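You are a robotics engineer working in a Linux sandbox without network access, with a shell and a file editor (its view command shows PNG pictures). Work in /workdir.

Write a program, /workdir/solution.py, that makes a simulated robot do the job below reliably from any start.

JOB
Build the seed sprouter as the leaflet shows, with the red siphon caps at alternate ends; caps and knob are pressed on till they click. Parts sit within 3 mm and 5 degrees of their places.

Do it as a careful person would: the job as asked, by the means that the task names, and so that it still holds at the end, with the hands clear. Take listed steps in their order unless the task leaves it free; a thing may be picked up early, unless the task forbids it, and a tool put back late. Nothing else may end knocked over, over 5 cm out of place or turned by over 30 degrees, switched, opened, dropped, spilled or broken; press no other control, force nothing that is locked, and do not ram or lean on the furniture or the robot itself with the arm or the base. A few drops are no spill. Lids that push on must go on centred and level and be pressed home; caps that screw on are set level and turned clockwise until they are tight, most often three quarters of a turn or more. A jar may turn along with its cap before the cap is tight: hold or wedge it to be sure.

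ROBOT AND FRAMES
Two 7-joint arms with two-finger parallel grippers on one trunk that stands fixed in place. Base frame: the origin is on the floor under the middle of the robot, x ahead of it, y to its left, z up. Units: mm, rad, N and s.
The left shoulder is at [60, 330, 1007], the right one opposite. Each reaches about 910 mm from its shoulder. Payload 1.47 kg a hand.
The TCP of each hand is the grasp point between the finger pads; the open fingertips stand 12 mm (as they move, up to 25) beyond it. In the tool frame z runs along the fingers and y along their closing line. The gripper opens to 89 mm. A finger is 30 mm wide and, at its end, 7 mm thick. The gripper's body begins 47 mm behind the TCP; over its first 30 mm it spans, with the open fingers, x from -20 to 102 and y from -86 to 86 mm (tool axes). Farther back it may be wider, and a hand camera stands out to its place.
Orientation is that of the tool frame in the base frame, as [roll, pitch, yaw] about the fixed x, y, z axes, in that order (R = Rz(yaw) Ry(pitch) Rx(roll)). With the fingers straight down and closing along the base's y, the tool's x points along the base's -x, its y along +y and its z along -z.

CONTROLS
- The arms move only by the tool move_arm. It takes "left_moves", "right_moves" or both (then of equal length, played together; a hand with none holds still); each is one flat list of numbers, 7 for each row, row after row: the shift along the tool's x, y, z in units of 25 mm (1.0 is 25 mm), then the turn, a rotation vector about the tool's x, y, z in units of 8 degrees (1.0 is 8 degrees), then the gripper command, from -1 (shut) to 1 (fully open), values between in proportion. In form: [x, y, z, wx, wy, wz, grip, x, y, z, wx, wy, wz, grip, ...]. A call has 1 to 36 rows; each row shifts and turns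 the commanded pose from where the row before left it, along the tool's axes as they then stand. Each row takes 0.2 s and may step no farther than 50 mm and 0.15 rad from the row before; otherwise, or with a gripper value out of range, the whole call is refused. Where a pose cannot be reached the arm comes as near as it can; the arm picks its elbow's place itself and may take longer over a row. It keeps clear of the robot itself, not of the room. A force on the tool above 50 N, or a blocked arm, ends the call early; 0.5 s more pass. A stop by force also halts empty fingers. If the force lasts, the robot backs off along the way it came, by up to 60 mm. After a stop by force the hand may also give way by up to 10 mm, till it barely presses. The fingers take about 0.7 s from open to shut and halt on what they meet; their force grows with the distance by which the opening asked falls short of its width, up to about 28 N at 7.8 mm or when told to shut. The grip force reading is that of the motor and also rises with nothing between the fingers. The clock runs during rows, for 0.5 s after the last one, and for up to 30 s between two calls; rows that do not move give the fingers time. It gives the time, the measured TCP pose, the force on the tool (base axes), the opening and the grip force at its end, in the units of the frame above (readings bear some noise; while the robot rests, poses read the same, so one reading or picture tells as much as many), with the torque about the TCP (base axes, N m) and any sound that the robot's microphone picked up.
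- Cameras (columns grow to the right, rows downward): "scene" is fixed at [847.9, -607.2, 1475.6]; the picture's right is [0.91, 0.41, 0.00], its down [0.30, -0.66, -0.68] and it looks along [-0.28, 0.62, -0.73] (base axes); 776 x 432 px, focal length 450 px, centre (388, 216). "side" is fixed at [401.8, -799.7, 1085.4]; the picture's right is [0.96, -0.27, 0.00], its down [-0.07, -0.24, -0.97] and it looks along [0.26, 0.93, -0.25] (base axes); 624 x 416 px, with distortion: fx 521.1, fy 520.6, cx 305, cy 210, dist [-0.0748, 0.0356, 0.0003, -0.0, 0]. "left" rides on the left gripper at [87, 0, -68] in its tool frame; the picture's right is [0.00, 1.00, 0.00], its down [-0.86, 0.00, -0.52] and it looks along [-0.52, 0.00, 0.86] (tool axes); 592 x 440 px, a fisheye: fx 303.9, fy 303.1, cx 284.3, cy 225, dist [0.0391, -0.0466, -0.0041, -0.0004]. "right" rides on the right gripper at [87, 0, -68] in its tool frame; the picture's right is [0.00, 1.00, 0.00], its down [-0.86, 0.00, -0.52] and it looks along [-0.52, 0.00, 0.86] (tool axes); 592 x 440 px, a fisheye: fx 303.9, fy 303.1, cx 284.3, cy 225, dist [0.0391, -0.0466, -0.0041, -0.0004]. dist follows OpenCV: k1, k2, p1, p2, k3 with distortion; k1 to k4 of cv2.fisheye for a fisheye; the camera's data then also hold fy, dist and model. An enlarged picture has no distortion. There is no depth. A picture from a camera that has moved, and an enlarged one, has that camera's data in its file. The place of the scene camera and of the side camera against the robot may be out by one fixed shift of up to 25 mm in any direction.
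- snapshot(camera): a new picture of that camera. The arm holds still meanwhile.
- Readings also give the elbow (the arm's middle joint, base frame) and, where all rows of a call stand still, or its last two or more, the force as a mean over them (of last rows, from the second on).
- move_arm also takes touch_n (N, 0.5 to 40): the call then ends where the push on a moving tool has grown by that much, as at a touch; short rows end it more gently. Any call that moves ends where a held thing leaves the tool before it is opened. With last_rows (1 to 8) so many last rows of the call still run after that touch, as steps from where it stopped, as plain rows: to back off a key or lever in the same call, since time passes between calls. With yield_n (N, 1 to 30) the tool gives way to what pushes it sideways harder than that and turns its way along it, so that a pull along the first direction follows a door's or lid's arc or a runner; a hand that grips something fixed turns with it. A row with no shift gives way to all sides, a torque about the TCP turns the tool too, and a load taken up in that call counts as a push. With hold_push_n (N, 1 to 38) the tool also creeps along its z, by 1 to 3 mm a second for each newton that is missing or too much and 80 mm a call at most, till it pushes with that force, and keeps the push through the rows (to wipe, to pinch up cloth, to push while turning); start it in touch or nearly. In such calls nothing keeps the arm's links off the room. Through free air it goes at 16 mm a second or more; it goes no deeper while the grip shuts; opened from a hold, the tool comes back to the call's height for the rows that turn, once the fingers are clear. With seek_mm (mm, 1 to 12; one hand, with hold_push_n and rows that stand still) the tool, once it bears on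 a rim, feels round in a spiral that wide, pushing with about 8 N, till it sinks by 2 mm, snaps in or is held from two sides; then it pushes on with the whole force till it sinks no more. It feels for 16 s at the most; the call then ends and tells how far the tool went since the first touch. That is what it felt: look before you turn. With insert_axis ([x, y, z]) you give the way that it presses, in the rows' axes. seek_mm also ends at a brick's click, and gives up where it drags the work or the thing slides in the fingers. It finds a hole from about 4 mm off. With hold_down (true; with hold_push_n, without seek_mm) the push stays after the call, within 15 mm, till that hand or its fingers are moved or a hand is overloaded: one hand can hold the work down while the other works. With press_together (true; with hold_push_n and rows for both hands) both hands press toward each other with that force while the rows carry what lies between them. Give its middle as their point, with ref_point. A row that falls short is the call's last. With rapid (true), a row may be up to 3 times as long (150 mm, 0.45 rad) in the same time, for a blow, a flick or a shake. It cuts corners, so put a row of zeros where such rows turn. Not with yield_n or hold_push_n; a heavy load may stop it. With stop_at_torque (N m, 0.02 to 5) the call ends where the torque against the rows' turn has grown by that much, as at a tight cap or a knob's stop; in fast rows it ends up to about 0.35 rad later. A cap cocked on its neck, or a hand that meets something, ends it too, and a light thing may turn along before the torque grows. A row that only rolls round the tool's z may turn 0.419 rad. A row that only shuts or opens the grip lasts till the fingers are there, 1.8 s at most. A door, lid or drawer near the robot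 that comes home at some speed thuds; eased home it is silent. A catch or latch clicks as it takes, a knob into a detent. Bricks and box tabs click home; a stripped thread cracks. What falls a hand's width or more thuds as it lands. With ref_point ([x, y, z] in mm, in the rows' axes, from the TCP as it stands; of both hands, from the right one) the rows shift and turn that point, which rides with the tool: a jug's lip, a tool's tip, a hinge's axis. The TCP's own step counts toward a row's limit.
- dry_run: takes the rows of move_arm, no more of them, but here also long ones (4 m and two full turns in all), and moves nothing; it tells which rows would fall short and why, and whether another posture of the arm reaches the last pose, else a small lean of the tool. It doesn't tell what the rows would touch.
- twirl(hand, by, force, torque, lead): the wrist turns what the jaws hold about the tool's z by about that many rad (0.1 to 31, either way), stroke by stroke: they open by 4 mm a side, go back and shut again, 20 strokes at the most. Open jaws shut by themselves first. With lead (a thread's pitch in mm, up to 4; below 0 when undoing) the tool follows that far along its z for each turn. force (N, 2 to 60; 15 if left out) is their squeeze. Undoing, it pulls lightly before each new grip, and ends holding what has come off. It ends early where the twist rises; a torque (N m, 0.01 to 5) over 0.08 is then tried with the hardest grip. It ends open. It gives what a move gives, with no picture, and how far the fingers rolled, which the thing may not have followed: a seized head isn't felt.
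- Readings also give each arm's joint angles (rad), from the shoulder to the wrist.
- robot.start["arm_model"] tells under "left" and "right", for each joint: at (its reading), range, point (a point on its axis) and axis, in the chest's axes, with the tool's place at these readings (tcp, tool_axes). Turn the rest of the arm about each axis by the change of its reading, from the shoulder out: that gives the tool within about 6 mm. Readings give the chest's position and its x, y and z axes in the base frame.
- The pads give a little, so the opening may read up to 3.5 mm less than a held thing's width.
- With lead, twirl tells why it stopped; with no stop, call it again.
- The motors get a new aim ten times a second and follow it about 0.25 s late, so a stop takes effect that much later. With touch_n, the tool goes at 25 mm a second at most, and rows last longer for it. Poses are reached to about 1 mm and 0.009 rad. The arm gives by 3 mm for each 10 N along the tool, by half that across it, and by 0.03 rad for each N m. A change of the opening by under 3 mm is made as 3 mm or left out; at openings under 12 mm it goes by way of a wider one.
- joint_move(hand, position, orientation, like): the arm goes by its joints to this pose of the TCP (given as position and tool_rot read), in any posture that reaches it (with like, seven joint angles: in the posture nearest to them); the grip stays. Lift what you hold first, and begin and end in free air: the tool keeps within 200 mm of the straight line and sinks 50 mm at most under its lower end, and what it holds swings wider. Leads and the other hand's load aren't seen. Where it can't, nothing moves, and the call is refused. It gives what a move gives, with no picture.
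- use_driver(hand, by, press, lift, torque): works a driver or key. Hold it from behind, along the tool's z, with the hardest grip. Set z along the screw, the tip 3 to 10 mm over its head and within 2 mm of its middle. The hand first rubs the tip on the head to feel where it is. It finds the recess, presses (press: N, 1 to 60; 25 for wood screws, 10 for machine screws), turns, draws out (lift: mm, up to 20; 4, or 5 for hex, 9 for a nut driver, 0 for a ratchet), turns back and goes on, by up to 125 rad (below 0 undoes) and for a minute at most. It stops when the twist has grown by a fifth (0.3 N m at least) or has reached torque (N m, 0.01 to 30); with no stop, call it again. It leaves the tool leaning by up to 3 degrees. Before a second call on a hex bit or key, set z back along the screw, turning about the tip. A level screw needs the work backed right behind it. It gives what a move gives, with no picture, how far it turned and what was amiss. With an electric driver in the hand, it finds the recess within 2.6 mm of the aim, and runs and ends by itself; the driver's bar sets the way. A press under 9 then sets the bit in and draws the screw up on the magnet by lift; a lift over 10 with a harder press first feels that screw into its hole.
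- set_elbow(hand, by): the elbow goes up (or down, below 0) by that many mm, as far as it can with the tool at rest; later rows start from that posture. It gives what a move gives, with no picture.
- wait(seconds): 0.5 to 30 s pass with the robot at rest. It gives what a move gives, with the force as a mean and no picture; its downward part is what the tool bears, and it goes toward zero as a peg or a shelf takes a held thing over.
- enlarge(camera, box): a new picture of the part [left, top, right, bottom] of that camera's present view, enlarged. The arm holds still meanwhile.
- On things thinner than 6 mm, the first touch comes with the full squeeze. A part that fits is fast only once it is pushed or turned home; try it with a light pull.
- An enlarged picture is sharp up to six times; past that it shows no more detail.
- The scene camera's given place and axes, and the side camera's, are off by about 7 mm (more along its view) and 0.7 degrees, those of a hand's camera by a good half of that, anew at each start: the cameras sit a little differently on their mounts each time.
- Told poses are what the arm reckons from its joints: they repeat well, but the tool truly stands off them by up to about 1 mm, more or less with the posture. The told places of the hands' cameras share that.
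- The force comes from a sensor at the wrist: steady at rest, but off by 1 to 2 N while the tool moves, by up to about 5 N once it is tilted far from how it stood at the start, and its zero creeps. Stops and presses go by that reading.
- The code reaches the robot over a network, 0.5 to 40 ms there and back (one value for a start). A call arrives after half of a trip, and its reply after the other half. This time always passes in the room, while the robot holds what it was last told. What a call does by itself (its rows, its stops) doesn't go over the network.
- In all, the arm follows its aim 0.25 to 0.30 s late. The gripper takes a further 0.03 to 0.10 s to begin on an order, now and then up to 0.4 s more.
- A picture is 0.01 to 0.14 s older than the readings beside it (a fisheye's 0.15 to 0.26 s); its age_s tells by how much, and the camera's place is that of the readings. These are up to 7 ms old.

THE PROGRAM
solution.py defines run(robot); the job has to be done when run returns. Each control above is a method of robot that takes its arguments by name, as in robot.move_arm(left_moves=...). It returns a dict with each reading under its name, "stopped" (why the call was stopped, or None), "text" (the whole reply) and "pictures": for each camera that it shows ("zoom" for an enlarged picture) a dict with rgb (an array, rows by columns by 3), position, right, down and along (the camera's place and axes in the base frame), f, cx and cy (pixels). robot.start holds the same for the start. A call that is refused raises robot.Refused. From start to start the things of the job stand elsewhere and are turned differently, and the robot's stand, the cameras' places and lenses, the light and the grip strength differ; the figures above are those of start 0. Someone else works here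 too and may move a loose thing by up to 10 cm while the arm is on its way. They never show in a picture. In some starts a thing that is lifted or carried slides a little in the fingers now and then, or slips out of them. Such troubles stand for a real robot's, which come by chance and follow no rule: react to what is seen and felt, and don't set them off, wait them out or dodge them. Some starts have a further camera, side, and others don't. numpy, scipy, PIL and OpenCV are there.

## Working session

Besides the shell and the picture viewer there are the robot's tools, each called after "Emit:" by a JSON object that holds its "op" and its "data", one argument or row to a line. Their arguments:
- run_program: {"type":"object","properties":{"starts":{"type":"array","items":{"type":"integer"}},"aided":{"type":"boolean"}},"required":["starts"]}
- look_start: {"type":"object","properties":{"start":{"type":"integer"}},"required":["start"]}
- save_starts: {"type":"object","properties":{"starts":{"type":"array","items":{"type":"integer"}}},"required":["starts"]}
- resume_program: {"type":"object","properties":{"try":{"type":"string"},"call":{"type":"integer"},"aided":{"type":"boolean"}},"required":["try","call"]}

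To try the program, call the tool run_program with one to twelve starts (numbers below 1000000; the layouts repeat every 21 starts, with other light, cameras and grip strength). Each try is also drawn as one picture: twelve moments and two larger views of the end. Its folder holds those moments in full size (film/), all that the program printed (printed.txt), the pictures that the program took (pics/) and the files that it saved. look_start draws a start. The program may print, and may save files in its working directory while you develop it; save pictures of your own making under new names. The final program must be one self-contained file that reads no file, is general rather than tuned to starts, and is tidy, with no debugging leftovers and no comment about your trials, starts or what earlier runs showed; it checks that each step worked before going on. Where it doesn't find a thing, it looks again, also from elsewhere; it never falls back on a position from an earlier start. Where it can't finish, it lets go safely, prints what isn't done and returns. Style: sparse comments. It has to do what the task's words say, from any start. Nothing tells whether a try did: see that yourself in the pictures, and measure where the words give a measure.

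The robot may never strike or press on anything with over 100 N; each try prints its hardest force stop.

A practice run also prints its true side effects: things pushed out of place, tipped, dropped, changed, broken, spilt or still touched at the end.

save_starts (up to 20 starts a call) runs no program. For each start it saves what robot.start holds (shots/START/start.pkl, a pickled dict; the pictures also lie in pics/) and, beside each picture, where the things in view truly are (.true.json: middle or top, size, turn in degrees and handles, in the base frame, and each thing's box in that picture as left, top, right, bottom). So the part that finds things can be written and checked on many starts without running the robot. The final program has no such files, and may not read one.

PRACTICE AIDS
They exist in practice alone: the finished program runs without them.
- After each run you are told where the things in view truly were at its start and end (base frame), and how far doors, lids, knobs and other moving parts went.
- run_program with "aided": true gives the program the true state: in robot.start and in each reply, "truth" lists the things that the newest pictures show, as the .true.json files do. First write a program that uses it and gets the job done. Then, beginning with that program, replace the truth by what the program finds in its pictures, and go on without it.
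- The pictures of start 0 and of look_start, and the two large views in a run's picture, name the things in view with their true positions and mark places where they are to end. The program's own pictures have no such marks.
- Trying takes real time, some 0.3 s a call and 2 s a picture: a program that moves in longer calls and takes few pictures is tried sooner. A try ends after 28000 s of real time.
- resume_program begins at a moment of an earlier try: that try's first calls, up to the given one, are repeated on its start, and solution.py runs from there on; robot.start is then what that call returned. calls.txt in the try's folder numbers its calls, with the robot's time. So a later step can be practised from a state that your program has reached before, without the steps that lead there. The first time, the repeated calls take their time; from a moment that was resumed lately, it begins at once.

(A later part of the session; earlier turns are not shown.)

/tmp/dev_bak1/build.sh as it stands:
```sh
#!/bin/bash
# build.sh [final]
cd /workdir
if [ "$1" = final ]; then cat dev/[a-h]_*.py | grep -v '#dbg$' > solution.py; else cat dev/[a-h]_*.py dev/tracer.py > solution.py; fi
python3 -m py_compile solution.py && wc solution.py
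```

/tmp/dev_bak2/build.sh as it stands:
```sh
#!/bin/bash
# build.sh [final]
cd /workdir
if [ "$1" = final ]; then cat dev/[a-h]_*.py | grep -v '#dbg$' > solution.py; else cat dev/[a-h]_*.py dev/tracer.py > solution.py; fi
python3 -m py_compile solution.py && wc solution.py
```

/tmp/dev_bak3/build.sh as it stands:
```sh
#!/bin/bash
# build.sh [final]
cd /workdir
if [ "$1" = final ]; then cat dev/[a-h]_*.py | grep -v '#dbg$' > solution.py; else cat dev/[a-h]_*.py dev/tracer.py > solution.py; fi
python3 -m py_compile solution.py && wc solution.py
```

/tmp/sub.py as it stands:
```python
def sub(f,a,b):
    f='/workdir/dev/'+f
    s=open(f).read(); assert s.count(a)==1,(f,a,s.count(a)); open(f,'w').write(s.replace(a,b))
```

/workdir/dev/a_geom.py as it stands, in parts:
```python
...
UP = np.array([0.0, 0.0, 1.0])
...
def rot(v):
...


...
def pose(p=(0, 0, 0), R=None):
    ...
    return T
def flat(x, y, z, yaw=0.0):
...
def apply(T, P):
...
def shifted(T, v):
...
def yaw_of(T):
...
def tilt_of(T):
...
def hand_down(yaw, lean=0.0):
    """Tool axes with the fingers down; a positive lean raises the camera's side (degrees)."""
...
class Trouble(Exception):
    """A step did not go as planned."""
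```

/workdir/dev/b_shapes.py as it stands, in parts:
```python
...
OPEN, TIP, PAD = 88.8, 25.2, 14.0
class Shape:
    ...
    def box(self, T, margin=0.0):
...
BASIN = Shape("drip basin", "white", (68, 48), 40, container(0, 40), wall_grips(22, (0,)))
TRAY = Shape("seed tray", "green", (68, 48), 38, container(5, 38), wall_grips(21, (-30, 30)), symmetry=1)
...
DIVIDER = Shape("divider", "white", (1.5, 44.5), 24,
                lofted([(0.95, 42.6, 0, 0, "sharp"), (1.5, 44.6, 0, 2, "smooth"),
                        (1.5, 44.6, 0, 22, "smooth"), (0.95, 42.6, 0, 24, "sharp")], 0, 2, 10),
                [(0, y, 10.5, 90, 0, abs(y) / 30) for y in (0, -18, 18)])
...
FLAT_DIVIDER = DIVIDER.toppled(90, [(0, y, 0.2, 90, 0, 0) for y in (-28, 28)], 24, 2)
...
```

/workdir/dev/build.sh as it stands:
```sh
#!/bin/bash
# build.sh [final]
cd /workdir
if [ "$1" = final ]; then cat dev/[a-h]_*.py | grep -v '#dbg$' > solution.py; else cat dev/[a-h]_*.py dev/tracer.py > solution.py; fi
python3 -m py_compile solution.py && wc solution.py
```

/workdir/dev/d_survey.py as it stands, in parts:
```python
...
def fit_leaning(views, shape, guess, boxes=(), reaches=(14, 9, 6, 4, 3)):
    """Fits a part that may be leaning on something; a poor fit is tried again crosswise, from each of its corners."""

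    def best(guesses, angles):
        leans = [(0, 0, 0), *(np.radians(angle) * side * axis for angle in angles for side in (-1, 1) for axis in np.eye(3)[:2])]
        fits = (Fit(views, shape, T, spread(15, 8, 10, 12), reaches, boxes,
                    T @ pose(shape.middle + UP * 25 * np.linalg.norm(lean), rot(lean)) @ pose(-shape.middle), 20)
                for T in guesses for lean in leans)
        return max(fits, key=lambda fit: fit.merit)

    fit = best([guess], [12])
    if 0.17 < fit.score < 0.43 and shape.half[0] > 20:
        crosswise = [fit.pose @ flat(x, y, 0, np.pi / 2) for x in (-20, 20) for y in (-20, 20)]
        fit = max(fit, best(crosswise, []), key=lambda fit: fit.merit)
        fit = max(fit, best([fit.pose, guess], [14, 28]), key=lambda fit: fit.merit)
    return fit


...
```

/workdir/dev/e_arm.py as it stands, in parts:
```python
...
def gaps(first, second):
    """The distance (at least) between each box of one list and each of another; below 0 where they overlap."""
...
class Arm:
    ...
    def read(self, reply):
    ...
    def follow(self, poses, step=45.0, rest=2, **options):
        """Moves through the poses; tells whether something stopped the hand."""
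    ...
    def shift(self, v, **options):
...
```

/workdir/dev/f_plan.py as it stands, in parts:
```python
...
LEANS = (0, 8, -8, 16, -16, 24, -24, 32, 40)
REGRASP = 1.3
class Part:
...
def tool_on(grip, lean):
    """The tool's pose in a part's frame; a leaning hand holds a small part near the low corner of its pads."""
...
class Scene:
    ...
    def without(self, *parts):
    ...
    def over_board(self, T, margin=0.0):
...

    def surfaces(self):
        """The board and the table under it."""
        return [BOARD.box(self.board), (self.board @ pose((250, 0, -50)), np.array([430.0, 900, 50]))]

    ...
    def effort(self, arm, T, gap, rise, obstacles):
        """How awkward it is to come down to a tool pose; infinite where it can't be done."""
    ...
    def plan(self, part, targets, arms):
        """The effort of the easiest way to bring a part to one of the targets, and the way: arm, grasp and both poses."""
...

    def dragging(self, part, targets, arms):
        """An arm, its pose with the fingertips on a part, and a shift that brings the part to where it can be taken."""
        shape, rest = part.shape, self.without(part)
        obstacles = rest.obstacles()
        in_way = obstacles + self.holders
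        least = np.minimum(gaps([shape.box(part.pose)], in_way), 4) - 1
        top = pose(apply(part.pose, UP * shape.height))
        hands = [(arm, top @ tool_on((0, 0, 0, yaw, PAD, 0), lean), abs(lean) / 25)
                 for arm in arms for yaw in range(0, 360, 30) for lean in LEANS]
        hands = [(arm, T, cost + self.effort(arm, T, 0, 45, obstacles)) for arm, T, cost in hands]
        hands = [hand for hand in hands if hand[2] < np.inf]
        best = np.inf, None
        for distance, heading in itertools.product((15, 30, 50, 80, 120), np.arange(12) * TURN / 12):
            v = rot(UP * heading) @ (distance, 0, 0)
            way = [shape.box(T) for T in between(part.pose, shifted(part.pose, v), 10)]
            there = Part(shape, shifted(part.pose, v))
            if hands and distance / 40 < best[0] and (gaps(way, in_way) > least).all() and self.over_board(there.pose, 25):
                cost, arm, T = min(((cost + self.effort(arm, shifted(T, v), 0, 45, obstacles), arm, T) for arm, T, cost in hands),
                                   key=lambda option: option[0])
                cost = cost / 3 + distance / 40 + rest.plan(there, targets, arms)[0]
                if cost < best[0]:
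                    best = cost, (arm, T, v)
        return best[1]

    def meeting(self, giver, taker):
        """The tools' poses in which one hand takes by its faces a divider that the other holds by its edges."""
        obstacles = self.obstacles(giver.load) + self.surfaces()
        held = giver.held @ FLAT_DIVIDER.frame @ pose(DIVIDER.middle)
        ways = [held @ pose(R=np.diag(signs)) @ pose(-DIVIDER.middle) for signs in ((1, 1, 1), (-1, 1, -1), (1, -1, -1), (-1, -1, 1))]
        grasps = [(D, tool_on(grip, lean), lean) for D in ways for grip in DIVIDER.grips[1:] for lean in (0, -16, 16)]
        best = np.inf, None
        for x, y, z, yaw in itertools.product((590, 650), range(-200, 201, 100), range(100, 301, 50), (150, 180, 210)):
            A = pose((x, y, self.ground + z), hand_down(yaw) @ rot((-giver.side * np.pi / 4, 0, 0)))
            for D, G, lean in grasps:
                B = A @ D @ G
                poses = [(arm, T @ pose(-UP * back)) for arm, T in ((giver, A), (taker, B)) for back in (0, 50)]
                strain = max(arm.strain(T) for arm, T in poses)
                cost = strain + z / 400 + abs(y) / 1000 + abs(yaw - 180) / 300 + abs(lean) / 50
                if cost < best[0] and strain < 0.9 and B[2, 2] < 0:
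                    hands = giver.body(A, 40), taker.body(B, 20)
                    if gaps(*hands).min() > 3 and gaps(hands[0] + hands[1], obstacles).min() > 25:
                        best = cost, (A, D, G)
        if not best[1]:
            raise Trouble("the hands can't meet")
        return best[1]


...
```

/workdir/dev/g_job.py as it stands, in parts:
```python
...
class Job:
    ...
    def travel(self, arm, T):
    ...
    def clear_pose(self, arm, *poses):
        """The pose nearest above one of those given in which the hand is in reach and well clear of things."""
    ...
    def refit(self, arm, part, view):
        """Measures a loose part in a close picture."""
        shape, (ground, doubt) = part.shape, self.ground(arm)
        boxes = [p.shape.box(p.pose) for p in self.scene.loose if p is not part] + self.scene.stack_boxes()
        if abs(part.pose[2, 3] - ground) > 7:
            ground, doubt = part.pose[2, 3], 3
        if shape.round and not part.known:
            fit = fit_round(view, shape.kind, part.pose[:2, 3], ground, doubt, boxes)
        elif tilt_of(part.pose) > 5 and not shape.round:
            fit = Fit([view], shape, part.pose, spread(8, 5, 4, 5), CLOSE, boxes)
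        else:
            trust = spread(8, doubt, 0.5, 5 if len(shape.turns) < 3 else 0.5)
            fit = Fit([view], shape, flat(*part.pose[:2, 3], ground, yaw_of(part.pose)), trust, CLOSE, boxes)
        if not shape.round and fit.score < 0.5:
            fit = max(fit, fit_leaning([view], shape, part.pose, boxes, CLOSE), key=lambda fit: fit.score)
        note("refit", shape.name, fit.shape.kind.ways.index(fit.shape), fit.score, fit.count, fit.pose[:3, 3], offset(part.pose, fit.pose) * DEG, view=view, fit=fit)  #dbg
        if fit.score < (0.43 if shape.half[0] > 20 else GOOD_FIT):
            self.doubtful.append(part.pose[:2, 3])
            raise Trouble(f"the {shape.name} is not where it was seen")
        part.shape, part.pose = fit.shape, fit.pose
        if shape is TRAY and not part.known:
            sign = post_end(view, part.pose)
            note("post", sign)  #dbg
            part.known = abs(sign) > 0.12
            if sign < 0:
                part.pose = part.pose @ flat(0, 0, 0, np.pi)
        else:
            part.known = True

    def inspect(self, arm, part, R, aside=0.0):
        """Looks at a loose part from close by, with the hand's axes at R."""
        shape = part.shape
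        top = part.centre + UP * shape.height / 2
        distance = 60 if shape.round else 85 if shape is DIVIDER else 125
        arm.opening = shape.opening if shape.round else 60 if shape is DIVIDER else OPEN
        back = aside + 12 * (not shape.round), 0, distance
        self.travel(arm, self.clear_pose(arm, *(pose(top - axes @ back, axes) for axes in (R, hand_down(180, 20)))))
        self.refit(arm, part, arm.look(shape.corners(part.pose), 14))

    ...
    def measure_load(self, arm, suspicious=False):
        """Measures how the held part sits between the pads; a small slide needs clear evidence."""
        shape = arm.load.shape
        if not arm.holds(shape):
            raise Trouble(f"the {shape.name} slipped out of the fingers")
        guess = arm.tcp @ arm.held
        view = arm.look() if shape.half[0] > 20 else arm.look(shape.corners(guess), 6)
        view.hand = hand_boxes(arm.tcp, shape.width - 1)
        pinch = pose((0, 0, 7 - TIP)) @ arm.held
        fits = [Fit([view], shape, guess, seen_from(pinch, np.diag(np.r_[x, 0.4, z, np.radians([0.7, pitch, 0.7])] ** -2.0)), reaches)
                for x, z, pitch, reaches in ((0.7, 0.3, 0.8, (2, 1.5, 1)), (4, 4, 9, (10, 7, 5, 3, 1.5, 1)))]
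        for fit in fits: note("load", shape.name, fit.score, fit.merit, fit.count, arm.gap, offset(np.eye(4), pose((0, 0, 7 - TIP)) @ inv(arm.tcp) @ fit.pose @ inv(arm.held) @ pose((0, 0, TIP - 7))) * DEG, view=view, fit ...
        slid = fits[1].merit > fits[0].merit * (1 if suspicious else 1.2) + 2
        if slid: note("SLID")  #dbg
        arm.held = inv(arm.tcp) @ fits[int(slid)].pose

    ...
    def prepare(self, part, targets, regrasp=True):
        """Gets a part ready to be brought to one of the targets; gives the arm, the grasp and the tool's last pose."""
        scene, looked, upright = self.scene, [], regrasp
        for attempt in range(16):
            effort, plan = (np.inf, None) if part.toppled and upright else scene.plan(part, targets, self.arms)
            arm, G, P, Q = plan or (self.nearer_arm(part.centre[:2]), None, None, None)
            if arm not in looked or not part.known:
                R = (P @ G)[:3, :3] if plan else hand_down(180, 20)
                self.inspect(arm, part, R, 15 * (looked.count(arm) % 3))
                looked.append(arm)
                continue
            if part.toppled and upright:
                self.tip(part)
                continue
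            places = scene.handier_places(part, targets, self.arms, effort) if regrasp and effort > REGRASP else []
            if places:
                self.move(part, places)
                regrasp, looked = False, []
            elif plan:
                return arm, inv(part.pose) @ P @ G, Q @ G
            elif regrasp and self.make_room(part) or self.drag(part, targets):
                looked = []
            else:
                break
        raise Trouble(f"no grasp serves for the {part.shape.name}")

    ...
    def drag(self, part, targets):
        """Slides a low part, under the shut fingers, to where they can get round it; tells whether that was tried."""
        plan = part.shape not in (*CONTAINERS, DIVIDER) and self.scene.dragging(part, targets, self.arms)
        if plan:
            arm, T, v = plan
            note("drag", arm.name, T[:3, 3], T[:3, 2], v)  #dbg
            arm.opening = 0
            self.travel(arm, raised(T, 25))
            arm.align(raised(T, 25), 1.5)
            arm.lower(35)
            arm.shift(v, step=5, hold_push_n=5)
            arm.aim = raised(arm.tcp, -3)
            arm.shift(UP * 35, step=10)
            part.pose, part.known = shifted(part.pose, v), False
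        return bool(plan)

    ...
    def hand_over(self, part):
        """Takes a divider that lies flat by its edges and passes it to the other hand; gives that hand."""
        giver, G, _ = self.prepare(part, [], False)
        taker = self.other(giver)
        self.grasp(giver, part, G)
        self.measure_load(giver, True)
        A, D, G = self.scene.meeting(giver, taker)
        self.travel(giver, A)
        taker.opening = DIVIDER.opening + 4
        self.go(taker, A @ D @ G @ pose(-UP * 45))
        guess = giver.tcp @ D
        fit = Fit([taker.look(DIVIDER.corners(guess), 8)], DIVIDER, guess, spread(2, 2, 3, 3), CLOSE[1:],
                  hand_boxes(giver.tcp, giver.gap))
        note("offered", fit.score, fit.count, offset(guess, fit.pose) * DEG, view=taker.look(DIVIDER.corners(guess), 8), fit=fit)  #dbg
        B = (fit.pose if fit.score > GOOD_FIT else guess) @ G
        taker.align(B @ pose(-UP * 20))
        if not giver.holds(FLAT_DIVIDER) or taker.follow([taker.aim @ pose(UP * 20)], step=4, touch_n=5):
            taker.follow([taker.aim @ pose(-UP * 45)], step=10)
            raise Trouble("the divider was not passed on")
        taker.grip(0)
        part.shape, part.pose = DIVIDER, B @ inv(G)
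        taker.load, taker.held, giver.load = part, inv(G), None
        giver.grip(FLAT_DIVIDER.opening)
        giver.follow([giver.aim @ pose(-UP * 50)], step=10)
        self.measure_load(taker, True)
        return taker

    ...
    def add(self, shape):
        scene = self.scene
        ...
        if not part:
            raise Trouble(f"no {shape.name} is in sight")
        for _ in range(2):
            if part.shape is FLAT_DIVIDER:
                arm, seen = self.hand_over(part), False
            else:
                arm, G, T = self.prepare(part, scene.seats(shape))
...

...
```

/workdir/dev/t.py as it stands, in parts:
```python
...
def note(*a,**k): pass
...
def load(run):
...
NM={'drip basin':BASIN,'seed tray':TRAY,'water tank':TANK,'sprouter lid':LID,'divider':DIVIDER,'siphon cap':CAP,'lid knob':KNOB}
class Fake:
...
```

```bash
cd /workdir && cp -r dev /tmp/dev_bak4 && awk '$1>=336 && $1<=362' runs/020_start1/notes.txt | cut -c1-170 | grep -v " move " ; cat > /tmp/e.py <<'E'
exec(open('/tmp/sub.py').read())
sub('d_survey.py','''        crosswise = [fit.pose @ flat(x, y, 0, np.pi / 2) for x in (-20, 20) for y in (-20, 20)]
        fit = max(fit, best(crosswise, []), key=lambda fit: fit.merit)
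''','''        for _ in range(2):
            crosswise = [fit.pose @ flat(x, y, 0, np.pi / 2) for x in (-20, 20) for y in (-20, 20)]
            fit = max(fit, best(crosswise, []), key=lambda fit: fit.merit)
''')
sub('g_job.py','''        elif tilt_of(part.pose) > 5 and not shape.round:
''','''        elif tilt_of(part.pose) > 5 and not shape.round or self.scene.astray(part):
''')
sub('g_job.py','''        if not shape.round and fit.score < 0.5:
''','''        if fit.score < 0.5 and not (shape.round or part.known):
''')
sub('g_job.py','''        back = aside + 12 * (not shape.round), 0, distance
        self.travel(arm, self.clear_pose(arm, *(pose(top - axes @ back, axes) for axes in (R, hand_down(180, 20)))))
''','''        sideways = 60 * self.scene.astray(part) * np.sign(R[:, 1] @ (top - arm.shoulder))
        back = aside + 12 * (not shape.round), sideways, distance
        self.travel(arm, self.clear_pose(arm, *(pose(top - axes @ back, axes) for axes in (R, hand_down(180, 20)))))
''')
sub('g_job.py','''        """Looks at a loose part from close by, with the hand's axes at R."""''','''        """Looks at a loose part from close by, with the hand's axes at R; at a stray divider from the side."""''')
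sub('g_job.py','''        slid = fits[1].merit''','''        if shape.half[0] > 20 and max(fit.score for fit in fits) < 0.22:
            raise Trouble(f"the {shape.name} is not held as planned")
        slid = fits[1].merit''')
sub('f_plan.py','''    def surfaces(self):''','''    def astray(self, part):
        """Whether a part is a divider that stands outside the holders."""
        return part.shape is DIVIDER and all(np.linalg.norm((part.pose - T)[:2, 3]) > 10 for T, _ in self.holders)

    def surfaces(self):''')
s=open('/workdir/dev/f_plan.py').read()
a=s.index('    def dragging('); b=s.index('    def meeting(')
s=s[:a]+'''    def slides(self, part):
        """The shortest ways, as lists of shifts, on which a part can slide over the board to the places round it."""
        in_way = self.obstacles(part) + self.holders
        least = np.minimum(gaps([part.shape.box(part.pose)], in_way), 4) - 1
        axes = rot(UP * yaw_of(part.pose))[:, :2] * 10
        ways, cells = {(0, 0): [np.zeros(3)]}, [(0, 0)]
        for i, j in cells:
            for cell in ((i + 1, j), (i - 1, j), (i, j + 1), (i, j - 1)):
                T = shifted(part.pose, axes @ cell)
                if cell not in ways and len(ways[i, j]) < 17 and self.over_board(T, 25):
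                    if (gaps([part.shape.box(T)], in_way) > least).all():
                        ways[cell] = [*ways[i, j], axes @ cell]
                        cells.append(cell)
        return [ways[i, j] for i, j in cells[1:] if i % 2 == j % 2 == 0]

    def dragging(self, part, targets, arms):
        """An arm, its pose with the fingertips on a part, and the shifts that bring the part to where it can be taken."""
        shape, rest = part.shape, self.without(part)
        obstacles = rest.obstacles()
        top = pose(apply(part.pose, UP * shape.height))
        hands = [(arm, top @ tool_on((0, 0, 0, yaw, PAD, 0), lean), abs(lean) / 25)
                 for arm in arms for yaw in range(0, 360, 30) for lean in LEANS]
        hands = [(arm, T, cost + self.effort(arm, T, 0, 45, obstacles)) for arm, T, cost in hands]
        best = np.inf, None
        for way in self.slides(part):
            there = len(way) / 5
            if there < best[0]:
                there += rest.plan(Part(shape, shifted(part.pose, way[-1])), targets, arms)[0]
            for arm, T, cost in hands:
                if there + cost / 3 < best[0]:
                    cost += max(self.effort(arm, shifted(T, v), 0, 45, obstacles) for v in way[2::2])
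                    best = min(best, (there + cost / 3, (arm, T, way)), key=lambda option: option[0])
        return best[1]

'''+s[b:]
open('/workdir/dev/f_plan.py','w').write(s)
sub('g_job.py','''            arm, T, v = plan
            note("drag", arm.name, T[:3, 3], T[:3, 2], v)  #dbg''','''            arm, T, way = plan
            note("drag", arm.name, T[:3, 3], T[:3, 2], way)  #dbg''')
sub('g_job.py','''            arm.shift(v, step=5, hold_push_n=5)
''','''            arm.follow([shifted(arm.aim, v) for v in way[1:]], step=5.1, hold_push_n=5)
''')
sub('g_job.py','shifted(part.pose, v), False','shifted(part.pose, way[-1]), False')
sub('g_job.py','''scene, looked, upright = self.scene, [], regrasp
''','''scene, looked, upright = self.scene, [], regrasp and part.shape.round
''')
sub('g_job.py','''if regrasp and effort > REGRASP else []''','''if regrasp and targets and effort > REGRASP else []''')
sub('g_job.py','''self.prepare(part, [], False)''','''self.prepare(part, [])''')
E
python3 /tmp/e.py
cat > /tmp/a.py <<'E'
exec(open('/workdir/dev/t.py').read())
import time
L=load('023_start17'); r=Fake(L); arms=[Arm(r,'right'),Arm(r,'left')]
S=Scene(); S.board=flat(671.2,116.6,739,0)
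for t in L['calls'][95][2]['truth']:
    if t['name'] in NM and t['centre'][1]!=6:
        sh=NM[t['name']]; T=flat(*t['centre'][:2],755,np.radians(t['yaw']))
        if t['centre'][0]==709: sh=FLAT_DIVIDER
        S.loose.append(Part(sh,T))
S.holders=[(flat(732,y,759,np.pi/2),np.array([6.,38,4])) for y in (-155,-200,-245)]
S.stack=[BASIN,TRAY]; S.top=flat(621,6,790,np.pi/2)
p=[p for p in S.loose if p.shape is FLAT_DIVIDER][0]
for gone in ([],[(624,-138)],[(760,-41)]):
    S2=S.without(*[q for q in S.loose if tuple(q.pose[:2,3].round().astype(int)) in gone])
    t0=time.time(); print(gone,S2.plan(p,[],arms)[0],len(S2.slides(p)))
    d=S2.dragging(p,[],arms); print(d and (d[0].name,d[1][:3,3],d[1][:3,2],np.round(d[2])[:,:2].tolist()),time.time()-t0)
E
python3 /tmp/a.py
```

```text
337 felt 0.51 756.98 [-0.5 -0.1 1.4]
339 gripped 8.00 [-0.2 -0.4 0.6] [-0.5 0.3 0.3 -0.0 -0.0 0.1]
342 load lid 0.19 19.63 74 8.00 [1.0 0.2 -0.0 -0.3 -0.6 -0.4] <72>
342 load lid 0.30 27.15 60 8.00 [-0.3 -0.3 4.1 0.5 -23.2 -0.4] <73>
342 SLID
345 RETRY
348 stack water tank 0.34 161 [590.6 48.1 889.8] [1.7 -0.5 -0.2 -0.2 0.0 1.2] <74>
353 find_stack 0.17 [591.0 49.2 891.5]
356 stack water tank 0.34 161 [590.6 47.8 890.2] [2.1 -0.5 0.2 -0.2 -0.0 1.1] <75>
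361 find_stack 0.18 [590.9 48.9 890.5]
[] inf 5
None 0.15140700340270996
[(624, -138)] inf 23
('right', array([ 709. , -129. ,  783.2]), array([ 0.,  0., -1.]), [[0.0, 0.0], [-10.0, 0.0], [-20.0, 0.0], [-30.0, 1.0], [-40.0, 1.0], [-50.0, 1.0], [-60.0, 1.0], [-70.0, 1.0], [-70.0, -9.0], [-70.0, -19.0], [-80.0, -19.0]]) 0.46682262420654297
[(760, -41)] inf 42
('right', array([ 709.  , -124.59,  784.9 ]), array([ 0.  ,  0.14, -0.99]), [[0.0, 0.0], [0.0, 10.0], [0.0, 20.0]]) 0.3137245178222656
```

```bash
cd /workdir && dev/build.sh
```

```text
 1810 11276 88307 solution.py
```

Emit:
{"op": "run_program", "data": {
  "starts": [17,6,111,114,115,116],
  "aided": true
}}

```text
start 17: the program ran to its end; ended at 425 s after 215 calls; force stops 0; side effects: none; picture: runs/024_start17/film.png
truly, at the start (base frame, mm): drip basin middle [651.0, 130.0, 776.0], turned -7.0 degrees; seed tray middle [736.0, 283.0, 775.0], turned -90.0 degrees; divider middle [732.0, -155.0, 768.0], turned -90.0 degrees; seed tray middle [606.0, 283.0, 775.0], turned -90.0 degrees; divider middle [732.0, -200.0, 768.0], turned -90.0 degrees; seed tray middle [745.0, 544.0, 772.0], turned 104.0 degrees; divider middle [732.0, -245.0, 768.0], turned -90.0 degrees; water tank middle [589.0, 502.0, 775.0], turned 110.0 degrees; sprouter lid middle [760.0, -41.0, 765.0], turned -92.0 degrees; siphon cap middle [532.0, 19.0, 764.0], turned -27.0 degrees; siphon cap middle [627.0, -22.0, 764.0], turned 115.0 degrees; siphon cap middle [624.0, -138.0, 764.0], turned 137.0 degrees; lid knob middle [818.0, -286.0, 767.0], turned 38.0 degrees; sprouter board middle [670.0, 115.0, 752.0], turned -90.0 degrees
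truly, at the end (base frame, mm): drip basin middle [576.0, 87.0, 776.0], turned -90.0 degrees; seed tray middle [736.0, 283.0, 775.0], turned -90.0 degrees; divider middle [628.0, 276.0, 757.0], turned 153.0 degrees; seed tray middle [576.0, 87.0, 810.0], turned -90.0 degrees; divider middle [732.0, -200.0, 768.0], turned -90.0 degrees; seed tray middle [745.0, 544.0, 772.0], turned 104.0 degrees; divider middle [732.0, -245.0, 768.0], turned -90.0 degrees; water tank middle [589.0, 502.0, 775.0], turned 110.0 degrees; sprouter lid middle [760.0, -41.0, 765.0], turned -92.0 degrees; siphon cap middle [548.0, -124.0, 764.0], turned -42.0 degrees; siphon cap middle [627.0, -22.0, 764.0], turned 115.0 degrees; siphon cap middle [624.0, -138.0, 764.0], turned 137.0 degrees; lid knob middle [818.0, -286.0, 767.0], turned 38.0 degrees; door lever middle [389.0, 772.0, 1021.0], turned to -0.0 degrees (shut 0.0, open 40.0)
truly, parts that move: door lever turns from 0 (shut) to 40 (open) degrees: -0 at the start, -0 to -0 on the way, -0 at the end
trouble: the right hand was stopped on its way
trouble: the fingers missed the divider
trouble: the hands can't meet
trouble: the fingers missed the divider
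trouble: the fingers missed the divider
Stopped, as the fingers missed the divider. Not fitted: divider, siphon cap, seed tray, divider, siphon cap, seed tray, divider, siphon cap, water tank, lid, knob.
calls 215 pictures 63 cpu 99

start 6: the program ran to its end; ended at 664 s after 391 calls; force stops 0; side effects: none; picture: runs/024_start6/film.png
truly, at the start (base frame, mm): drip basin middle [729.0, 220.0, 776.0], turned -90.0 degrees; seed tray middle [740.0, 388.0, 775.0], turned -90.0 degrees; divider middle [734.0, -50.0, 768.0], turned -90.0 degrees; seed tray middle [571.0, 330.0, 775.0], turned 91.0 degrees; divider middle [734.0, -95.0, 768.0], turned -90.0 degrees; seed tray middle [781.0, 590.0, 775.0], turned 127.0 degrees; divider middle [734.0, -140.0, 768.0], turned -90.0 degrees; water tank middle [603.0, 637.0, 773.0], turned -1.0 degrees; sprouter lid middle [734.0, 52.0, 765.0], turned -90.0 degrees; siphon cap middle [576.0, 93.0, 764.0], turned -127.0 degrees; siphon cap middle [647.0, 70.0, 764.0], turned 32.0 degrees; siphon cap middle [603.0, 8.0, 764.0], turned -22.0 degrees; lid knob middle [656.0, -71.0, 767.0], turned -91.0 degrees; sprouter board middle [674.0, 220.0, 752.0], turned -90.0 degrees
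truly, at the end (base frame, mm): drip basin middle [579.0, -102.0, 776.0], turned -90.0 degrees; seed tray middle [579.0, -102.0, 843.0], turned -89.0 degrees; divider middle [578.0, -103.0, 875.0], turned -89.0 degrees; seed tray middle [579.0, -102.0, 810.0], turned 90.0 degrees; divider middle [580.0, -102.0, 809.0], turned -89.0 degrees; seed tray middle [578.0, -103.0, 876.0], turned 91.0 degrees; divider middle [579.0, -102.0, 842.0], turned -89.0 degrees; water tank middle [578.0, -103.0, 909.0], turned -89.0 degrees; sprouter lid middle [578.0, -104.0, 931.0], turned -89.0 degrees; siphon cap middle [578.0, -59.0, 871.0], turned -82.0 degrees; siphon cap middle [580.0, -146.0, 838.0], turned 108.0 degrees; siphon cap middle [579.0, -58.0, 805.0], turned 8.0 degrees; lid knob middle [578.0, -104.0, 942.0], turned -60.0 degrees; sprouter board middle [674.0, 220.0, 752.0], turned -90.0 degrees
truly, parts that move: door lever turns from 0 (shut) to 40 (open) degrees: -0 at the start, -0 to -0 on the way, -0 at the end
trouble: the left hand was stopped on its way
calls 391 pictures 88 cpu 56

start 111: the program ran to its end; ended at 858 s after 500 calls; force stops 0; side effects: none; picture: runs/024_start111/film.png
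truly, at the start (base frame, mm): drip basin middle [729.0, 220.0, 776.0], turned -90.0 degrees; seed tray middle [740.0, 388.0, 775.0], turned -90.0 degrees; divider middle [734.0, -50.0, 768.0], turned -90.0 degrees; seed tray middle [571.0, 330.0, 775.0], turned 91.0 degrees; divider middle [734.0, -95.0, 768.0], turned -90.0 degrees; seed tray middle [781.0, 590.0, 775.0], turned 127.0 degrees; divider middle [734.0, -140.0, 768.0], turned -90.0 degrees; water tank middle [603.0, 637.0, 773.0], turned -1.0 degrees; sprouter lid middle [734.0, 52.0, 765.0], turned -90.0 degrees; siphon cap middle [576.0, 93.0, 764.0], turned -127.0 degrees; siphon cap middle [647.0, 70.0, 764.0], turned 32.0 degrees; siphon cap middle [603.0, 8.0, 764.0], turned -22.0 degrees; lid knob middle [656.0, -71.0, 767.0], turned -91.0 degrees; checked napkin middle [720.0, -292.0, 761.0], its own corners [[727.0, -247.0, 741.0], [617.0, -270.0, 742.0], [745.0, -300.0, 780.0], [809.0, -346.0, 741.0]], 27% lying open; sprouter board middle [674.0, 220.0, 752.0], turned -90.0 degrees
truly, at the end (base frame, mm): drip basin middle [576.0, -100.0, 776.0], turned -90.0 degrees; seed tray middle [575.0, -101.0, 843.0], turned -89.0 degrees; divider middle [575.0, -100.0, 875.0], turned -89.0 degrees; seed tray middle [575.0, -101.0, 810.0], turned 91.0 degrees; divider middle [575.0, -101.0, 809.0], turned -90.0 degrees; seed tray middle [575.0, -101.0, 876.0], turned 91.0 degrees; divider middle [574.0, -101.0, 842.0], turned -89.0 degrees; water tank middle [574.0, -101.0, 909.0], turned -89.0 degrees; sprouter lid middle [575.0, -101.0, 931.0], turned -89.0 degrees; siphon cap middle [574.0, -57.0, 871.0], turned 174.0 degrees; siphon cap middle [575.0, -145.0, 838.0], turned 108.0 degrees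; siphon cap middle [575.0, -57.0, 805.0], turned 39.0 degrees; lid knob middle [575.0, -101.0, 942.0], turned -60.0 degrees; sprouter board middle [674.0, 220.0, 752.0], turned -90.0 degrees
truly, parts that move: door lever turns from 0 (shut) to 40 (open) degrees: -0 at the start, -0 to -0 on the way, -0 at the end
trouble: the right hand was stopped on its way
trouble: the siphon cap slipped out of the fingers
calls 500 pictures 109 cpu 80

start 114: the program ran to its end; ended at 723 s after 433 calls; force stops 0; side effects: none; picture: runs/024_start114/film.png
truly, at the start (base frame, mm): drip basin middle [729.0, 120.0, 776.0], turned -90.0 degrees; seed tray middle [740.0, 288.0, 775.0], turned -90.0 degrees; divider middle [734.0, -150.0, 768.0], turned -90.0 degrees; seed tray middle [586.0, 274.0, 775.0], turned 160.0 degrees; divider middle [734.0, -195.0, 768.0], turned -90.0 degrees; seed tray middle [835.0, 478.0, 772.0], turned 76.0 degrees; divider middle [734.0, -240.0, 768.0], turned -90.0 degrees; water tank middle [666.0, 515.0, 775.0], turned -111.0 degrees; sprouter lid middle [734.0, -48.0, 765.0], turned -90.0 degrees; siphon cap middle [587.0, -14.0, 764.0], turned -168.0 degrees; siphon cap middle [561.0, -79.0, 764.0], turned -53.0 degrees; siphon cap middle [632.0, -110.0, 764.0], turned -21.0 degrees; lid knob middle [642.0, -161.0, 767.0], turned -74.0 degrees; sprouter board middle [674.0, 120.0, 752.0], turned -90.0 degrees
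truly, at the end (base frame, mm): drip basin middle [580.0, 101.0, 776.0], turned -90.0 degrees; seed tray middle [579.0, 100.0, 843.0], turned -90.0 degrees; divider middle [580.0, 101.0, 809.0], turned -90.0 degrees; seed tray middle [580.0, 101.0, 810.0], turned 90.0 degrees; divider middle [579.0, 100.0, 842.0], turned -90.0 degrees; seed tray middle [579.0, 100.0, 876.0], turned 90.0 degrees; divider middle [579.0, 100.0, 875.0], turned -90.0 degrees; water tank middle [578.0, 100.0, 909.0], turned -90.0 degrees; sprouter lid middle [577.0, 99.0, 931.0], turned -90.0 degrees; siphon cap middle [579.0, 145.0, 805.0], turned 178.0 degrees; siphon cap middle [579.0, 56.0, 838.0], turned 7.0 degrees; siphon cap middle [579.0, 144.0, 871.0], turned -50.0 degrees; lid knob middle [577.0, 99.0, 942.0], turned -74.0 degrees; door lever middle [389.0, 772.0, 1021.0], turned to -0.0 degrees (shut 0.0, open 40.0)
truly, parts that move: door lever turns from 0 (shut) to 40 (open) degrees: -0 at the start, -0 to -0 on the way, -0 at the end
trouble: the lid is not where it was seen
calls 433 pictures 94 cpu 49

start 115: the program ran to its end; ended at 774 s after 447 calls; force stops 0; side effects: none; picture: runs/024_start115/film.png
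truly, at the start (base frame, mm): drip basin middle [695.0, 29.0, 776.0], turned -179.0 degrees; seed tray middle [740.0, 188.0, 775.0], turned -90.0 degrees; divider middle [734.0, -250.0, 768.0], turned -90.0 degrees; seed tray middle [610.0, 188.0, 775.0], turned -90.0 degrees; divider middle [734.0, -295.0, 768.0], turned -90.0 degrees; seed tray middle [780.0, 367.0, 775.0], turned 138.0 degrees; divider middle [734.0, -340.0, 768.0], turned -90.0 degrees; water tank middle [592.0, 356.0, 775.0], turned 127.0 degrees; sprouter lid middle [734.0, -148.0, 765.0], turned -90.0 degrees; siphon cap middle [583.0, -14.0, 764.0], turned -160.0 degrees; siphon cap middle [620.0, -133.0, 764.0], turned 164.0 degrees; siphon cap middle [609.0, -227.0, 764.0], turned 44.0 degrees; lid knob middle [657.0, -386.0, 767.0], turned 130.0 degrees
truly, at the end (base frame, mm): drip basin middle [579.0, 11.0, 776.0], turned 90.0 degrees; seed tray middle [578.0, 10.0, 843.0], turned 91.0 degrees; divider middle [579.0, 11.0, 809.0], turned -89.0 degrees; seed tray middle [579.0, 11.0, 810.0], turned -89.0 degrees; divider middle [578.0, 11.0, 842.0], turned -89.0 degrees; seed tray middle [578.0, 10.0, 876.0], turned -89.0 degrees; divider middle [578.0, 10.0, 875.0], turned -89.0 degrees; water tank middle [578.0, 10.0, 909.0], turned 91.0 degrees; sprouter lid middle [578.0, 10.0, 931.0], turned -89.0 degrees; siphon cap middle [577.0, 54.0, 838.0], turned -83.0 degrees; siphon cap middle [579.0, -33.0, 805.0], turned -149.0 degrees; siphon cap middle [578.0, -34.0, 871.0], turned 119.0 degrees; lid knob middle [578.0, 10.0, 942.0], turned 131.0 degrees; door lever middle [389.0, 672.0, 1021.0], turned to -0.0 degrees (shut 0.0, open 40.0); door middle [100.0, 672.0, 999.0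], turned to 0.0 degrees (shut 0.0, open 100.0)
truly, parts that move: door lever turns from 0 (shut) to 40 (open) degrees: -0 at the start, -0 to -0 on the way, -0 at the end; door turns from 0 (shut) to 100 (open) degrees: 0 at the start, 0 to 0 on the way, 0 at the end
trouble: the drip basin is not where it was seen
trouble: the left hand was stopped on its way
trouble: the right hand was stopped on its way
calls 447 pictures 109 cpu 86

start 116: the program ran to its end; ended at 833 s after 468 calls; force stops 0; side effects: none; picture: runs/024_start116/film.png
truly, at the start (base frame, mm): drip basin middle [649.0, 225.0, 776.0], turned 1.0 degrees; seed tray middle [740.0, 388.0, 775.0], turned -90.0 degrees; divider middle [734.0, -50.0, 768.0], turned -90.0 degrees; seed tray middle [577.0, 361.0, 775.0], turned 92.0 degrees; divider middle [734.0, -95.0, 768.0], turned -90.0 degrees; seed tray middle [808.0, 562.0, 775.0], turned -105.0 degrees; divider middle [734.0, -140.0, 768.0], turned -90.0 degrees; water tank middle [596.0, 574.0, 775.0], turned 151.0 degrees; sprouter lid middle [734.0, 52.0, 765.0], turned -90.0 degrees; siphon cap middle [555.0, 175.0, 764.0], turned -99.0 degrees; siphon cap middle [636.0, 28.0, 764.0], turned 90.0 degrees; siphon cap middle [569.0, 12.0, 764.0], turned 150.0 degrees; lid knob middle [568.0, -55.0, 767.0], turned 34.0 degrees; sprouter board middle [674.0, 220.0, 752.0], turned -90.0 degrees; checked napkin middle [720.0, -292.0, 761.0], its own corners [[727.0, -247.0, 741.0], [617.0, -270.0, 742.0], [745.0, -300.0, 780.0], [809.0, -346.0, 741.0]], 27% lying open
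truly, at the end (base frame, mm): drip basin middle [577.0, -100.0, 776.0], turned -90.0 degrees; seed tray middle [576.0, -100.0, 843.0], turned -90.0 degrees; divider middle [577.0, -99.0, 875.0], turned -90.0 degrees; seed tray middle [577.0, -100.0, 810.0], turned 90.0 degrees; divider middle [577.0, -100.0, 809.0], turned -90.0 degrees; seed tray middle [576.0, -99.0, 876.0], turned 90.0 degrees; divider middle [576.0, -99.0, 842.0], turned -90.0 degrees; water tank middle [576.0, -100.0, 909.0], turned 90.0 degrees; sprouter lid middle [575.0, -101.0, 931.0], turned -90.0 degrees; siphon cap middle [576.0, -55.0, 871.0], turned -156.0 degrees; siphon cap middle [577.0, -144.0, 838.0], turned 107.0 degrees; siphon cap middle [577.0, -56.0, 805.0], turned 165.0 degrees; lid knob middle [575.0, -101.0, 942.0], turned 34.0 degrees; sprouter board middle [674.0, 220.0, 752.0], turned -90.0 degrees
truly, parts that move: door lever turns from 0 (shut) to 40 (open) degrees: -0 at the start, -0 to -0 on the way, -0 at the end
trouble: the left hand was stopped on its way
trouble: the left hand was stopped on its way
trouble: the left hand was stopped on its way
calls 468 pictures 113 cpu 100
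```

```bash
cd /workdir && awk '$1>=84' runs/024_start17/notes.txt | grep -v "88.80  {}" | cut -c1-230
```

```text
84 check seed tray 0.74 163 [0.5 0.9 -0.3 -0.1 0.1 0.1] <15>
85 move left [380.0 329.9 1057.1] [-0.8 0.6 1.1 0.0 0.2 -0.0] [-0.1 0.0 0.2] 18.00  {}
86 move right [707.6 -153.8 865.3] [-0.1 -3.8 -1.4 0.0 0.4 -0.3] [0.0 -0.5 -0.4] 60.00  {}
87 refit divider 0 0.51 61 [731.4 -154.0 755.7] [-0.8 -0.2 -3.1 -0.2 -0.0 -0.1] <16>
87 take divider right 8.15 [727.8 -154.2 793.1]
88 move right [707.6 -153.8 865.3] [-0.2 -3.7 -1.4 0.0 0.4 -0.3] [0.1 -0.5 -0.4] 14.90  {}
89 move right [727.8 -154.2 823.1] [0.2 -3.6 -0.9 0.0 0.2 -0.4] [0.1 -0.2 -0.4] 14.40  {}
90 refit divider 0 0.43 61 [731.3 -154.1 755.8] [-0.2 0.1 0.1 -0.0 0.5 0.1] <17>
91 move right [727.6 -157.6 822.2] [0.2 -4.0 -1.1 0.5 0.3 -0.2] [0.0 -0.3 -0.5] 14.90  {}
92 move right [727.6 -157.6 792.2] [0.1 -4.0 -0.8 0.5 0.3 -0.2] [0.0 -0.4 -0.3] 14.40  {touch_n: 6}
93 move right [727.6 -157.6 792.2] [0.1 -3.6 -1.1 0.2 0.3 -0.2] [-0.1 -0.4 -0.1] 2.90  {}
93 gripped 2.90 [-0.1 -0.4 -0.1] [-0.1 -0.0 -0.2 0.1 0.1 0.2]
94 move right [727.6 -157.6 817.2] [-0.1 -3.7 -1.1 0.2 0.3 -0.2] [0.0 -0.2 -0.8] 2.90  {}
95 move right [572.2 87.4 884.3] [0.1 -1.5 2.4 0.1 0.5 -0.3] [0.1 0.1 -0.2] 0.00 stopped in row 6 (right hand): the held thing left the tool; the comma {}
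95 TROUBLE the right hand was stopped on its way
96 move right [653.2 -40.2 892.8] [-0.1 -2.0 2.5 0.1 0.2 -0.2] [0.0 -0.3 -0.5] 0.00  {}
111 find_stack 0.47 [576.7 87.4 792.0]
111 fallen ()
111 survey [671.1 117.1 738.3] ((knob [818.0 -285.0 757.0] 0.83) (seed tray [745.0 541.0 751.0] 0.56) (seed tray [736.0 283.0 755.0] 0.56) (lid [760.0 -40.0 759.0] 0.55) (water tank [588.0 502.0 755.0] 0.54) (siphon cap [549.0 -12
114 refit divider 1 0.54 34 [675.3 -91.5 761.2] [-0.5 -5.2 -1.9 -0.1 0.5 -0.5] <18>
114 take divider right 8.82 [650.9 -90.3 786.6]
115 move right [676.9 -94.4 890.7] [0.6 -2.4 2.7 0.0 0.6 -0.3] [0.0 -0.2 0.8] 35.50  {}
116 move right [650.9 -90.3 816.6] [0.7 -2.2 2.8 -0.1 0.5 -0.5] [0.2 -0.2 0.7] 35.50  {}
117 refit divider 1 0.29 25 [665.4 -90.5 758.5] [0.3 10.3 -1.3 4.5 -0.0 -1.1] <19>
118 move right [642.6 -91.2 818.7] [1.0 -2.2 2.7 0.1 0.7 -0.4] [0.2 -0.1 0.9] 35.50  {}
119 move right [642.6 -91.2 796.7] [1.7 -2.6 3.0 0.1 0.7 -0.4] [0.1 -0.2 0.8] 35.50  {touch_n: 6}
120 move right [642.6 -91.2 778.7] [0.8 -2.8 -0.1 0.1 0.7 -0.4] [-0.3 -0.5 2.0] 35.50 stopped in row 10 (right hand): the force on the tool changed by as mu {touch_n: 3}
121 move right [642.6 -91.2 781.3] [0.2 -2.9 -2.4 0.0 0.7 -0.3] [-1.2 -0.6 4.5] 36.00  {}
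122 move right [642.6 -91.2 781.3] [1.3 -2.2 -2.1 -0.0 0.5 -0.1] [-1.3 -1.5 5.4] 0.00  {}
122 gripped 0.00 [-1.3 -1.5 5.4] [2.2 0.1 2.2 0.1 0.1 0.3]
123 move right [642.6 -91.2 781.3] [0.9 -2.6 -2.4 -0.0 0.4 -0.2] [-0.2 0.7 2.5] 35.50  {}
123 TROUBLE the fingers missed the divider
124 move right [642.6 -91.2 821.3] [0.9 -2.7 -0.2 -0.0 0.4 -0.2] [0.2 0.0 0.7] 36.00  {}
139 find_stack 0.48 [576.9 87.6 792.4]
139 fallen ()
139 survey [671.1 117.1 738.3] ((knob [818.0 -284.0 758.0] 0.82) (divider [595.0 -84.0 760.0] 0.58) (lid [760.0 -40.0 759.0] 0.57) (seed tray [745.0 540.0 751.0] 0.57) (seed tray [736.0 284.0 755.0] 0.54) (water tank [589.0 501.0 
141 refit divider 1 0.83 30 [594.9 -85.2 755.7] [-1.5 -0.3 -4.1 0.5 0.9 0.1] <20>
141 take divider left 23.66 [612.8 -89.1 784.2]
142 move left [532.7 -88.8 872.0] [3.0 -0.2 2.3 0.6 0.4 -0.1] [0.0 0.5 0.0] 35.50  {}
143 move left [612.8 -89.1 814.2] [2.9 -0.7 2.4 0.5 0.3 -0.0] [0.1 0.5 -0.1] 35.50  {}
144 refit divider 1 0.75 39 [593.5 -85.2 755.6] [-0.1 1.4 -0.1 -1.2 4.4 -0.1] <21>
145 move left [607.4 -87.2 815.7] [2.6 -0.9 1.7 0.3 0.5 -0.1] [0.1 0.5 -0.1] 35.50  {}
146 move left [607.4 -87.2 793.7] [3.2 -0.8 2.1 0.3 0.5 -0.1] [0.2 0.4 0.0] 35.50  {touch_n: 6}
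147 move left [607.4 -87.2 775.7] [3.3 -0.9 1.4 0.3 0.5 -0.1] [0.0 0.6 0.6] 35.50 stopped in row 9 (left hand): the force on the tool changed by as much {touch_n: 3}
148 move left [607.4 -87.2 781.6] [4.3 -0.6 -0.9 0.3 0.5 -0.1] [-1.6 1.9 4.4] 36.00  {}
149 move left [607.4 -87.2 781.6] [5.1 -0.7 -1.0 0.3 0.7 -0.1] [-0.7 1.5 4.8] 24.00  {}
149 gripped 24.00 [-0.7 1.5 4.8] [0.6 -0.0 0.3 -0.2 0.4 -0.1]
150 move left [607.4 -87.2 796.6] [3.5 -0.9 1.9 0.4 0.6 -0.1] [0.1 0.6 -0.2] 24.00  {}
151 load divider 0.78 49.82 30 24.00 [0.2 -0.0 -0.1 -0.1 -0.4 0.1] <22>
151 load divider 0.77 50.74 30 24.00 [0.4 -0.0 -0.3 -0.1 -0.5 0.1] <23>
151 TROUBLE the hands can't meet
152 move left [607.4 -87.2 836.6] [2.9 -0.3 1.6 0.4 0.6 -0.1] [0.1 0.5 -0.2] 24.00  {}
153 move left [595.4 258.6 807.9] [0.3 -2.5 -0.7 0.2 -0.1 -0.1] [0.3 -0.2 -1.0] 24.00  {}
154 move left [595.4 258.6 774.2] [0.2 -3.4 0.0 0.2 -0.1 -0.1] [0.3 -0.4 -0.5] 24.00 stopped in row 14 (left hand): the force on the tool changed by as muc {touch_n: 3.00}
155 move left [595.4 258.6 785.2] [0.2 -3.5 0.0 0.2 -0.1 -0.1] [0.3 -0.3 -0.8] 36.00  {}
156 move left [595.4 258.6 820.2] [0.1 -2.9 0.3 0.2 -0.1 -0.1] [0.3 -0.2 -0.9] 36.00  {}
157 move left [380.0 329.9 1057.1] [1.3 2.0 1.7 -0.0 0.3 0.0] [0.2 0.2 -0.1] 36.00  {}
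158 unwind left [0.1 0.1 0.3 -0.1 -0.2 -0.2] [0.0 0.0 0.0 0.0 0.0 0.0 0.0] None
173 find_stack 0.49 [576.9 87.7 792.4]
173 fallen ()
173 survey [671.1 117.1 738.3] ((knob [818.0 -284.0 758.0] 0.85) (divider [598.0 277.0 757.0] 0.58) (lid [760.0 -39.0 759.0] 0.58) (seed tray [745.0 541.0 751.0] 0.57) (seed tray [736.0 284.0 755.0] 0.56) (water tank [588.0 502.0 
175 refit divider 1 0.59 51 [598.8 276.9 755.8] [0.5 0.4 -1.2 -0.3 4.1 0.0] <24>
175 take divider left 0.50 [598.7 305.1 781.0]
176 move left [589.2 289.0 884.6] [0.1 -0.4 0.3 0.1 0.2 0.0] [0.0 0.2 0.0] 35.50  {}
177 move left [598.7 305.1 811.0] [-0.2 -0.6 0.4 0.0 -0.1 0.0] [0.0 0.0 -0.1] 35.50  {}
178 refit divider 1 0.75 39 [598.7 276.7 755.9] [-0.1 -0.2 0.1 -0.0 -0.0 0.0] <25>
179 move left [597.9 304.8 811.5] [-0.4 -0.6 0.1 0.0 -0.2 0.1] [0.0 0.1 -0.2] 35.50  {}
180 move left [597.9 304.8 789.5] [0.1 -0.6 0.3 0.0 -0.2 0.2] [0.0 0.0 -0.1] 35.50  {touch_n: 6}
181 move left [597.9 304.8 771.5] [-0.0 -1.0 -0.0 0.1 -0.2 0.1] [-0.3 0.2 0.4] 35.50 stopped in row 8 (left hand): the force on the tool changed by as much {touch_n: 3}
182 move left [597.9 304.8 778.0] [0.1 -1.3 -2.4 0.1 -0.3 0.1] [-1.6 0.2 3.6] 35.50  {}
183 move left [597.9 304.8 778.0] [0.3 -2.2 -4.9 0.4 -0.2 0.1] [-1.6 0.4 7.9] 0.00  {}
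183 gripped 0.00 [-1.6 0.4 7.9] [0.4 -1.6 -1.8 0.4 -0.1 0.1]
184 move left [597.9 304.8 778.0] [0.3 -2.3 -5.1 0.4 -0.2 0.1] [-0.2 0.2 1.3] 36.00  {}
184 TROUBLE the fingers missed the divider
185 move left [597.9 304.8 818.0] [0.4 -0.4 -0.0 -0.1 0.3 0.1] [-0.1 0.2 -0.4] 36.00  {}
186 move left [380.0 329.9 1057.1] [0.6 -0.3 0.4 0.1 0.1 -0.2] [0.2 0.3 -0.1] 36.00  {}
201 find_stack 0.48 [577.0 87.5 792.0]
201 fallen ()
201 survey [671.1 117.1 738.3] ((knob [817.0 -285.0 759.0] 0.85) (lid [760.0 -40.0 759.0] 0.58) (seed tray [746.0 541.0 751.0] 0.56) (seed tray [737.0 284.0 755.0] 0.55) (water tank [589.0 501.0 755.0] 0.55) (divider [613.0 276.0 
203 refit divider 1 0.77 39 [612.9 275.7 755.7] [-0.1 -0.4 -0.4 1.4 -0.7 0.1] <26>
203 take divider left 0.44 [613.3 303.5 781.3]
204 move left [614.5 266.2 884.2] [-0.1 1.9 -0.1 0.2 -0.1 -0.0] [0.0 0.0 -0.4] 35.50  {}
205 move left [613.3 303.5 811.3] [-0.0 1.2 0.6 -0.1 -0.3 0.0] [0.0 0.2 -0.2] 35.50  {}
206 refit divider 1 0.76 39 [612.9 276.1 756.4] [0.0 0.5 0.7 -0.1 -0.0 -0.0] <27>
207 move left [612.2 304.0 812.5] [-0.0 1.3 0.4 -0.2 0.1 0.0] [0.1 0.3 -0.3] 35.50  {}
208 move left [612.2 304.0 790.5] [-0.1 1.6 0.7 -0.2 0.1 0.0] [0.1 0.3 -0.1] 35.50  {touch_n: 6}
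209 move left [612.2 304.0 772.5] [-0.1 1.5 0.0 -0.2 0.1 0.0] [0.0 0.2 0.3] 35.50 stopped in row 8 (left hand): the force on the tool changed by as much {touch_n: 3}
210 move left [612.2 304.0 778.0] [-0.1 1.7 -2.4 -0.2 0.0 0.0] [-1.2 0.3 3.4] 36.00  {}
211 move left [612.2 304.0 778.0] [-0.0 2.6 -4.8 -0.6 -0.2 0.0] [-1.1 0.5 7.5] 0.00  {}
211 gripped 0.00 [-1.1 0.5 7.5] [-0.0 1.5 -0.9 -0.4 0.1 -0.0]
212 move left [612.2 304.0 778.0] [-0.1 2.5 -5.1 -0.6 -0.2 0.0] [0.1 0.2 0.2] 36.00  {}
212 TROUBLE the fingers missed the divider
213 move left [612.2 304.0 818.0] [0.7 1.0 -0.0 -0.1 -0.2 0.0] [-0.1 0.1 -0.4] 36.00  {}
214 move left [612.2 304.0 858.0] [0.7 1.4 0.5 -0.1 -0.2 0.0] [0.2 0.2 -0.3] 36.00  {}
215 move left [380.0 329.9 1057.1] [1.4 -0.1 1.0 0.0 0.2 -0.0] [0.3 0.4 -0.1] 36.00  {}
```

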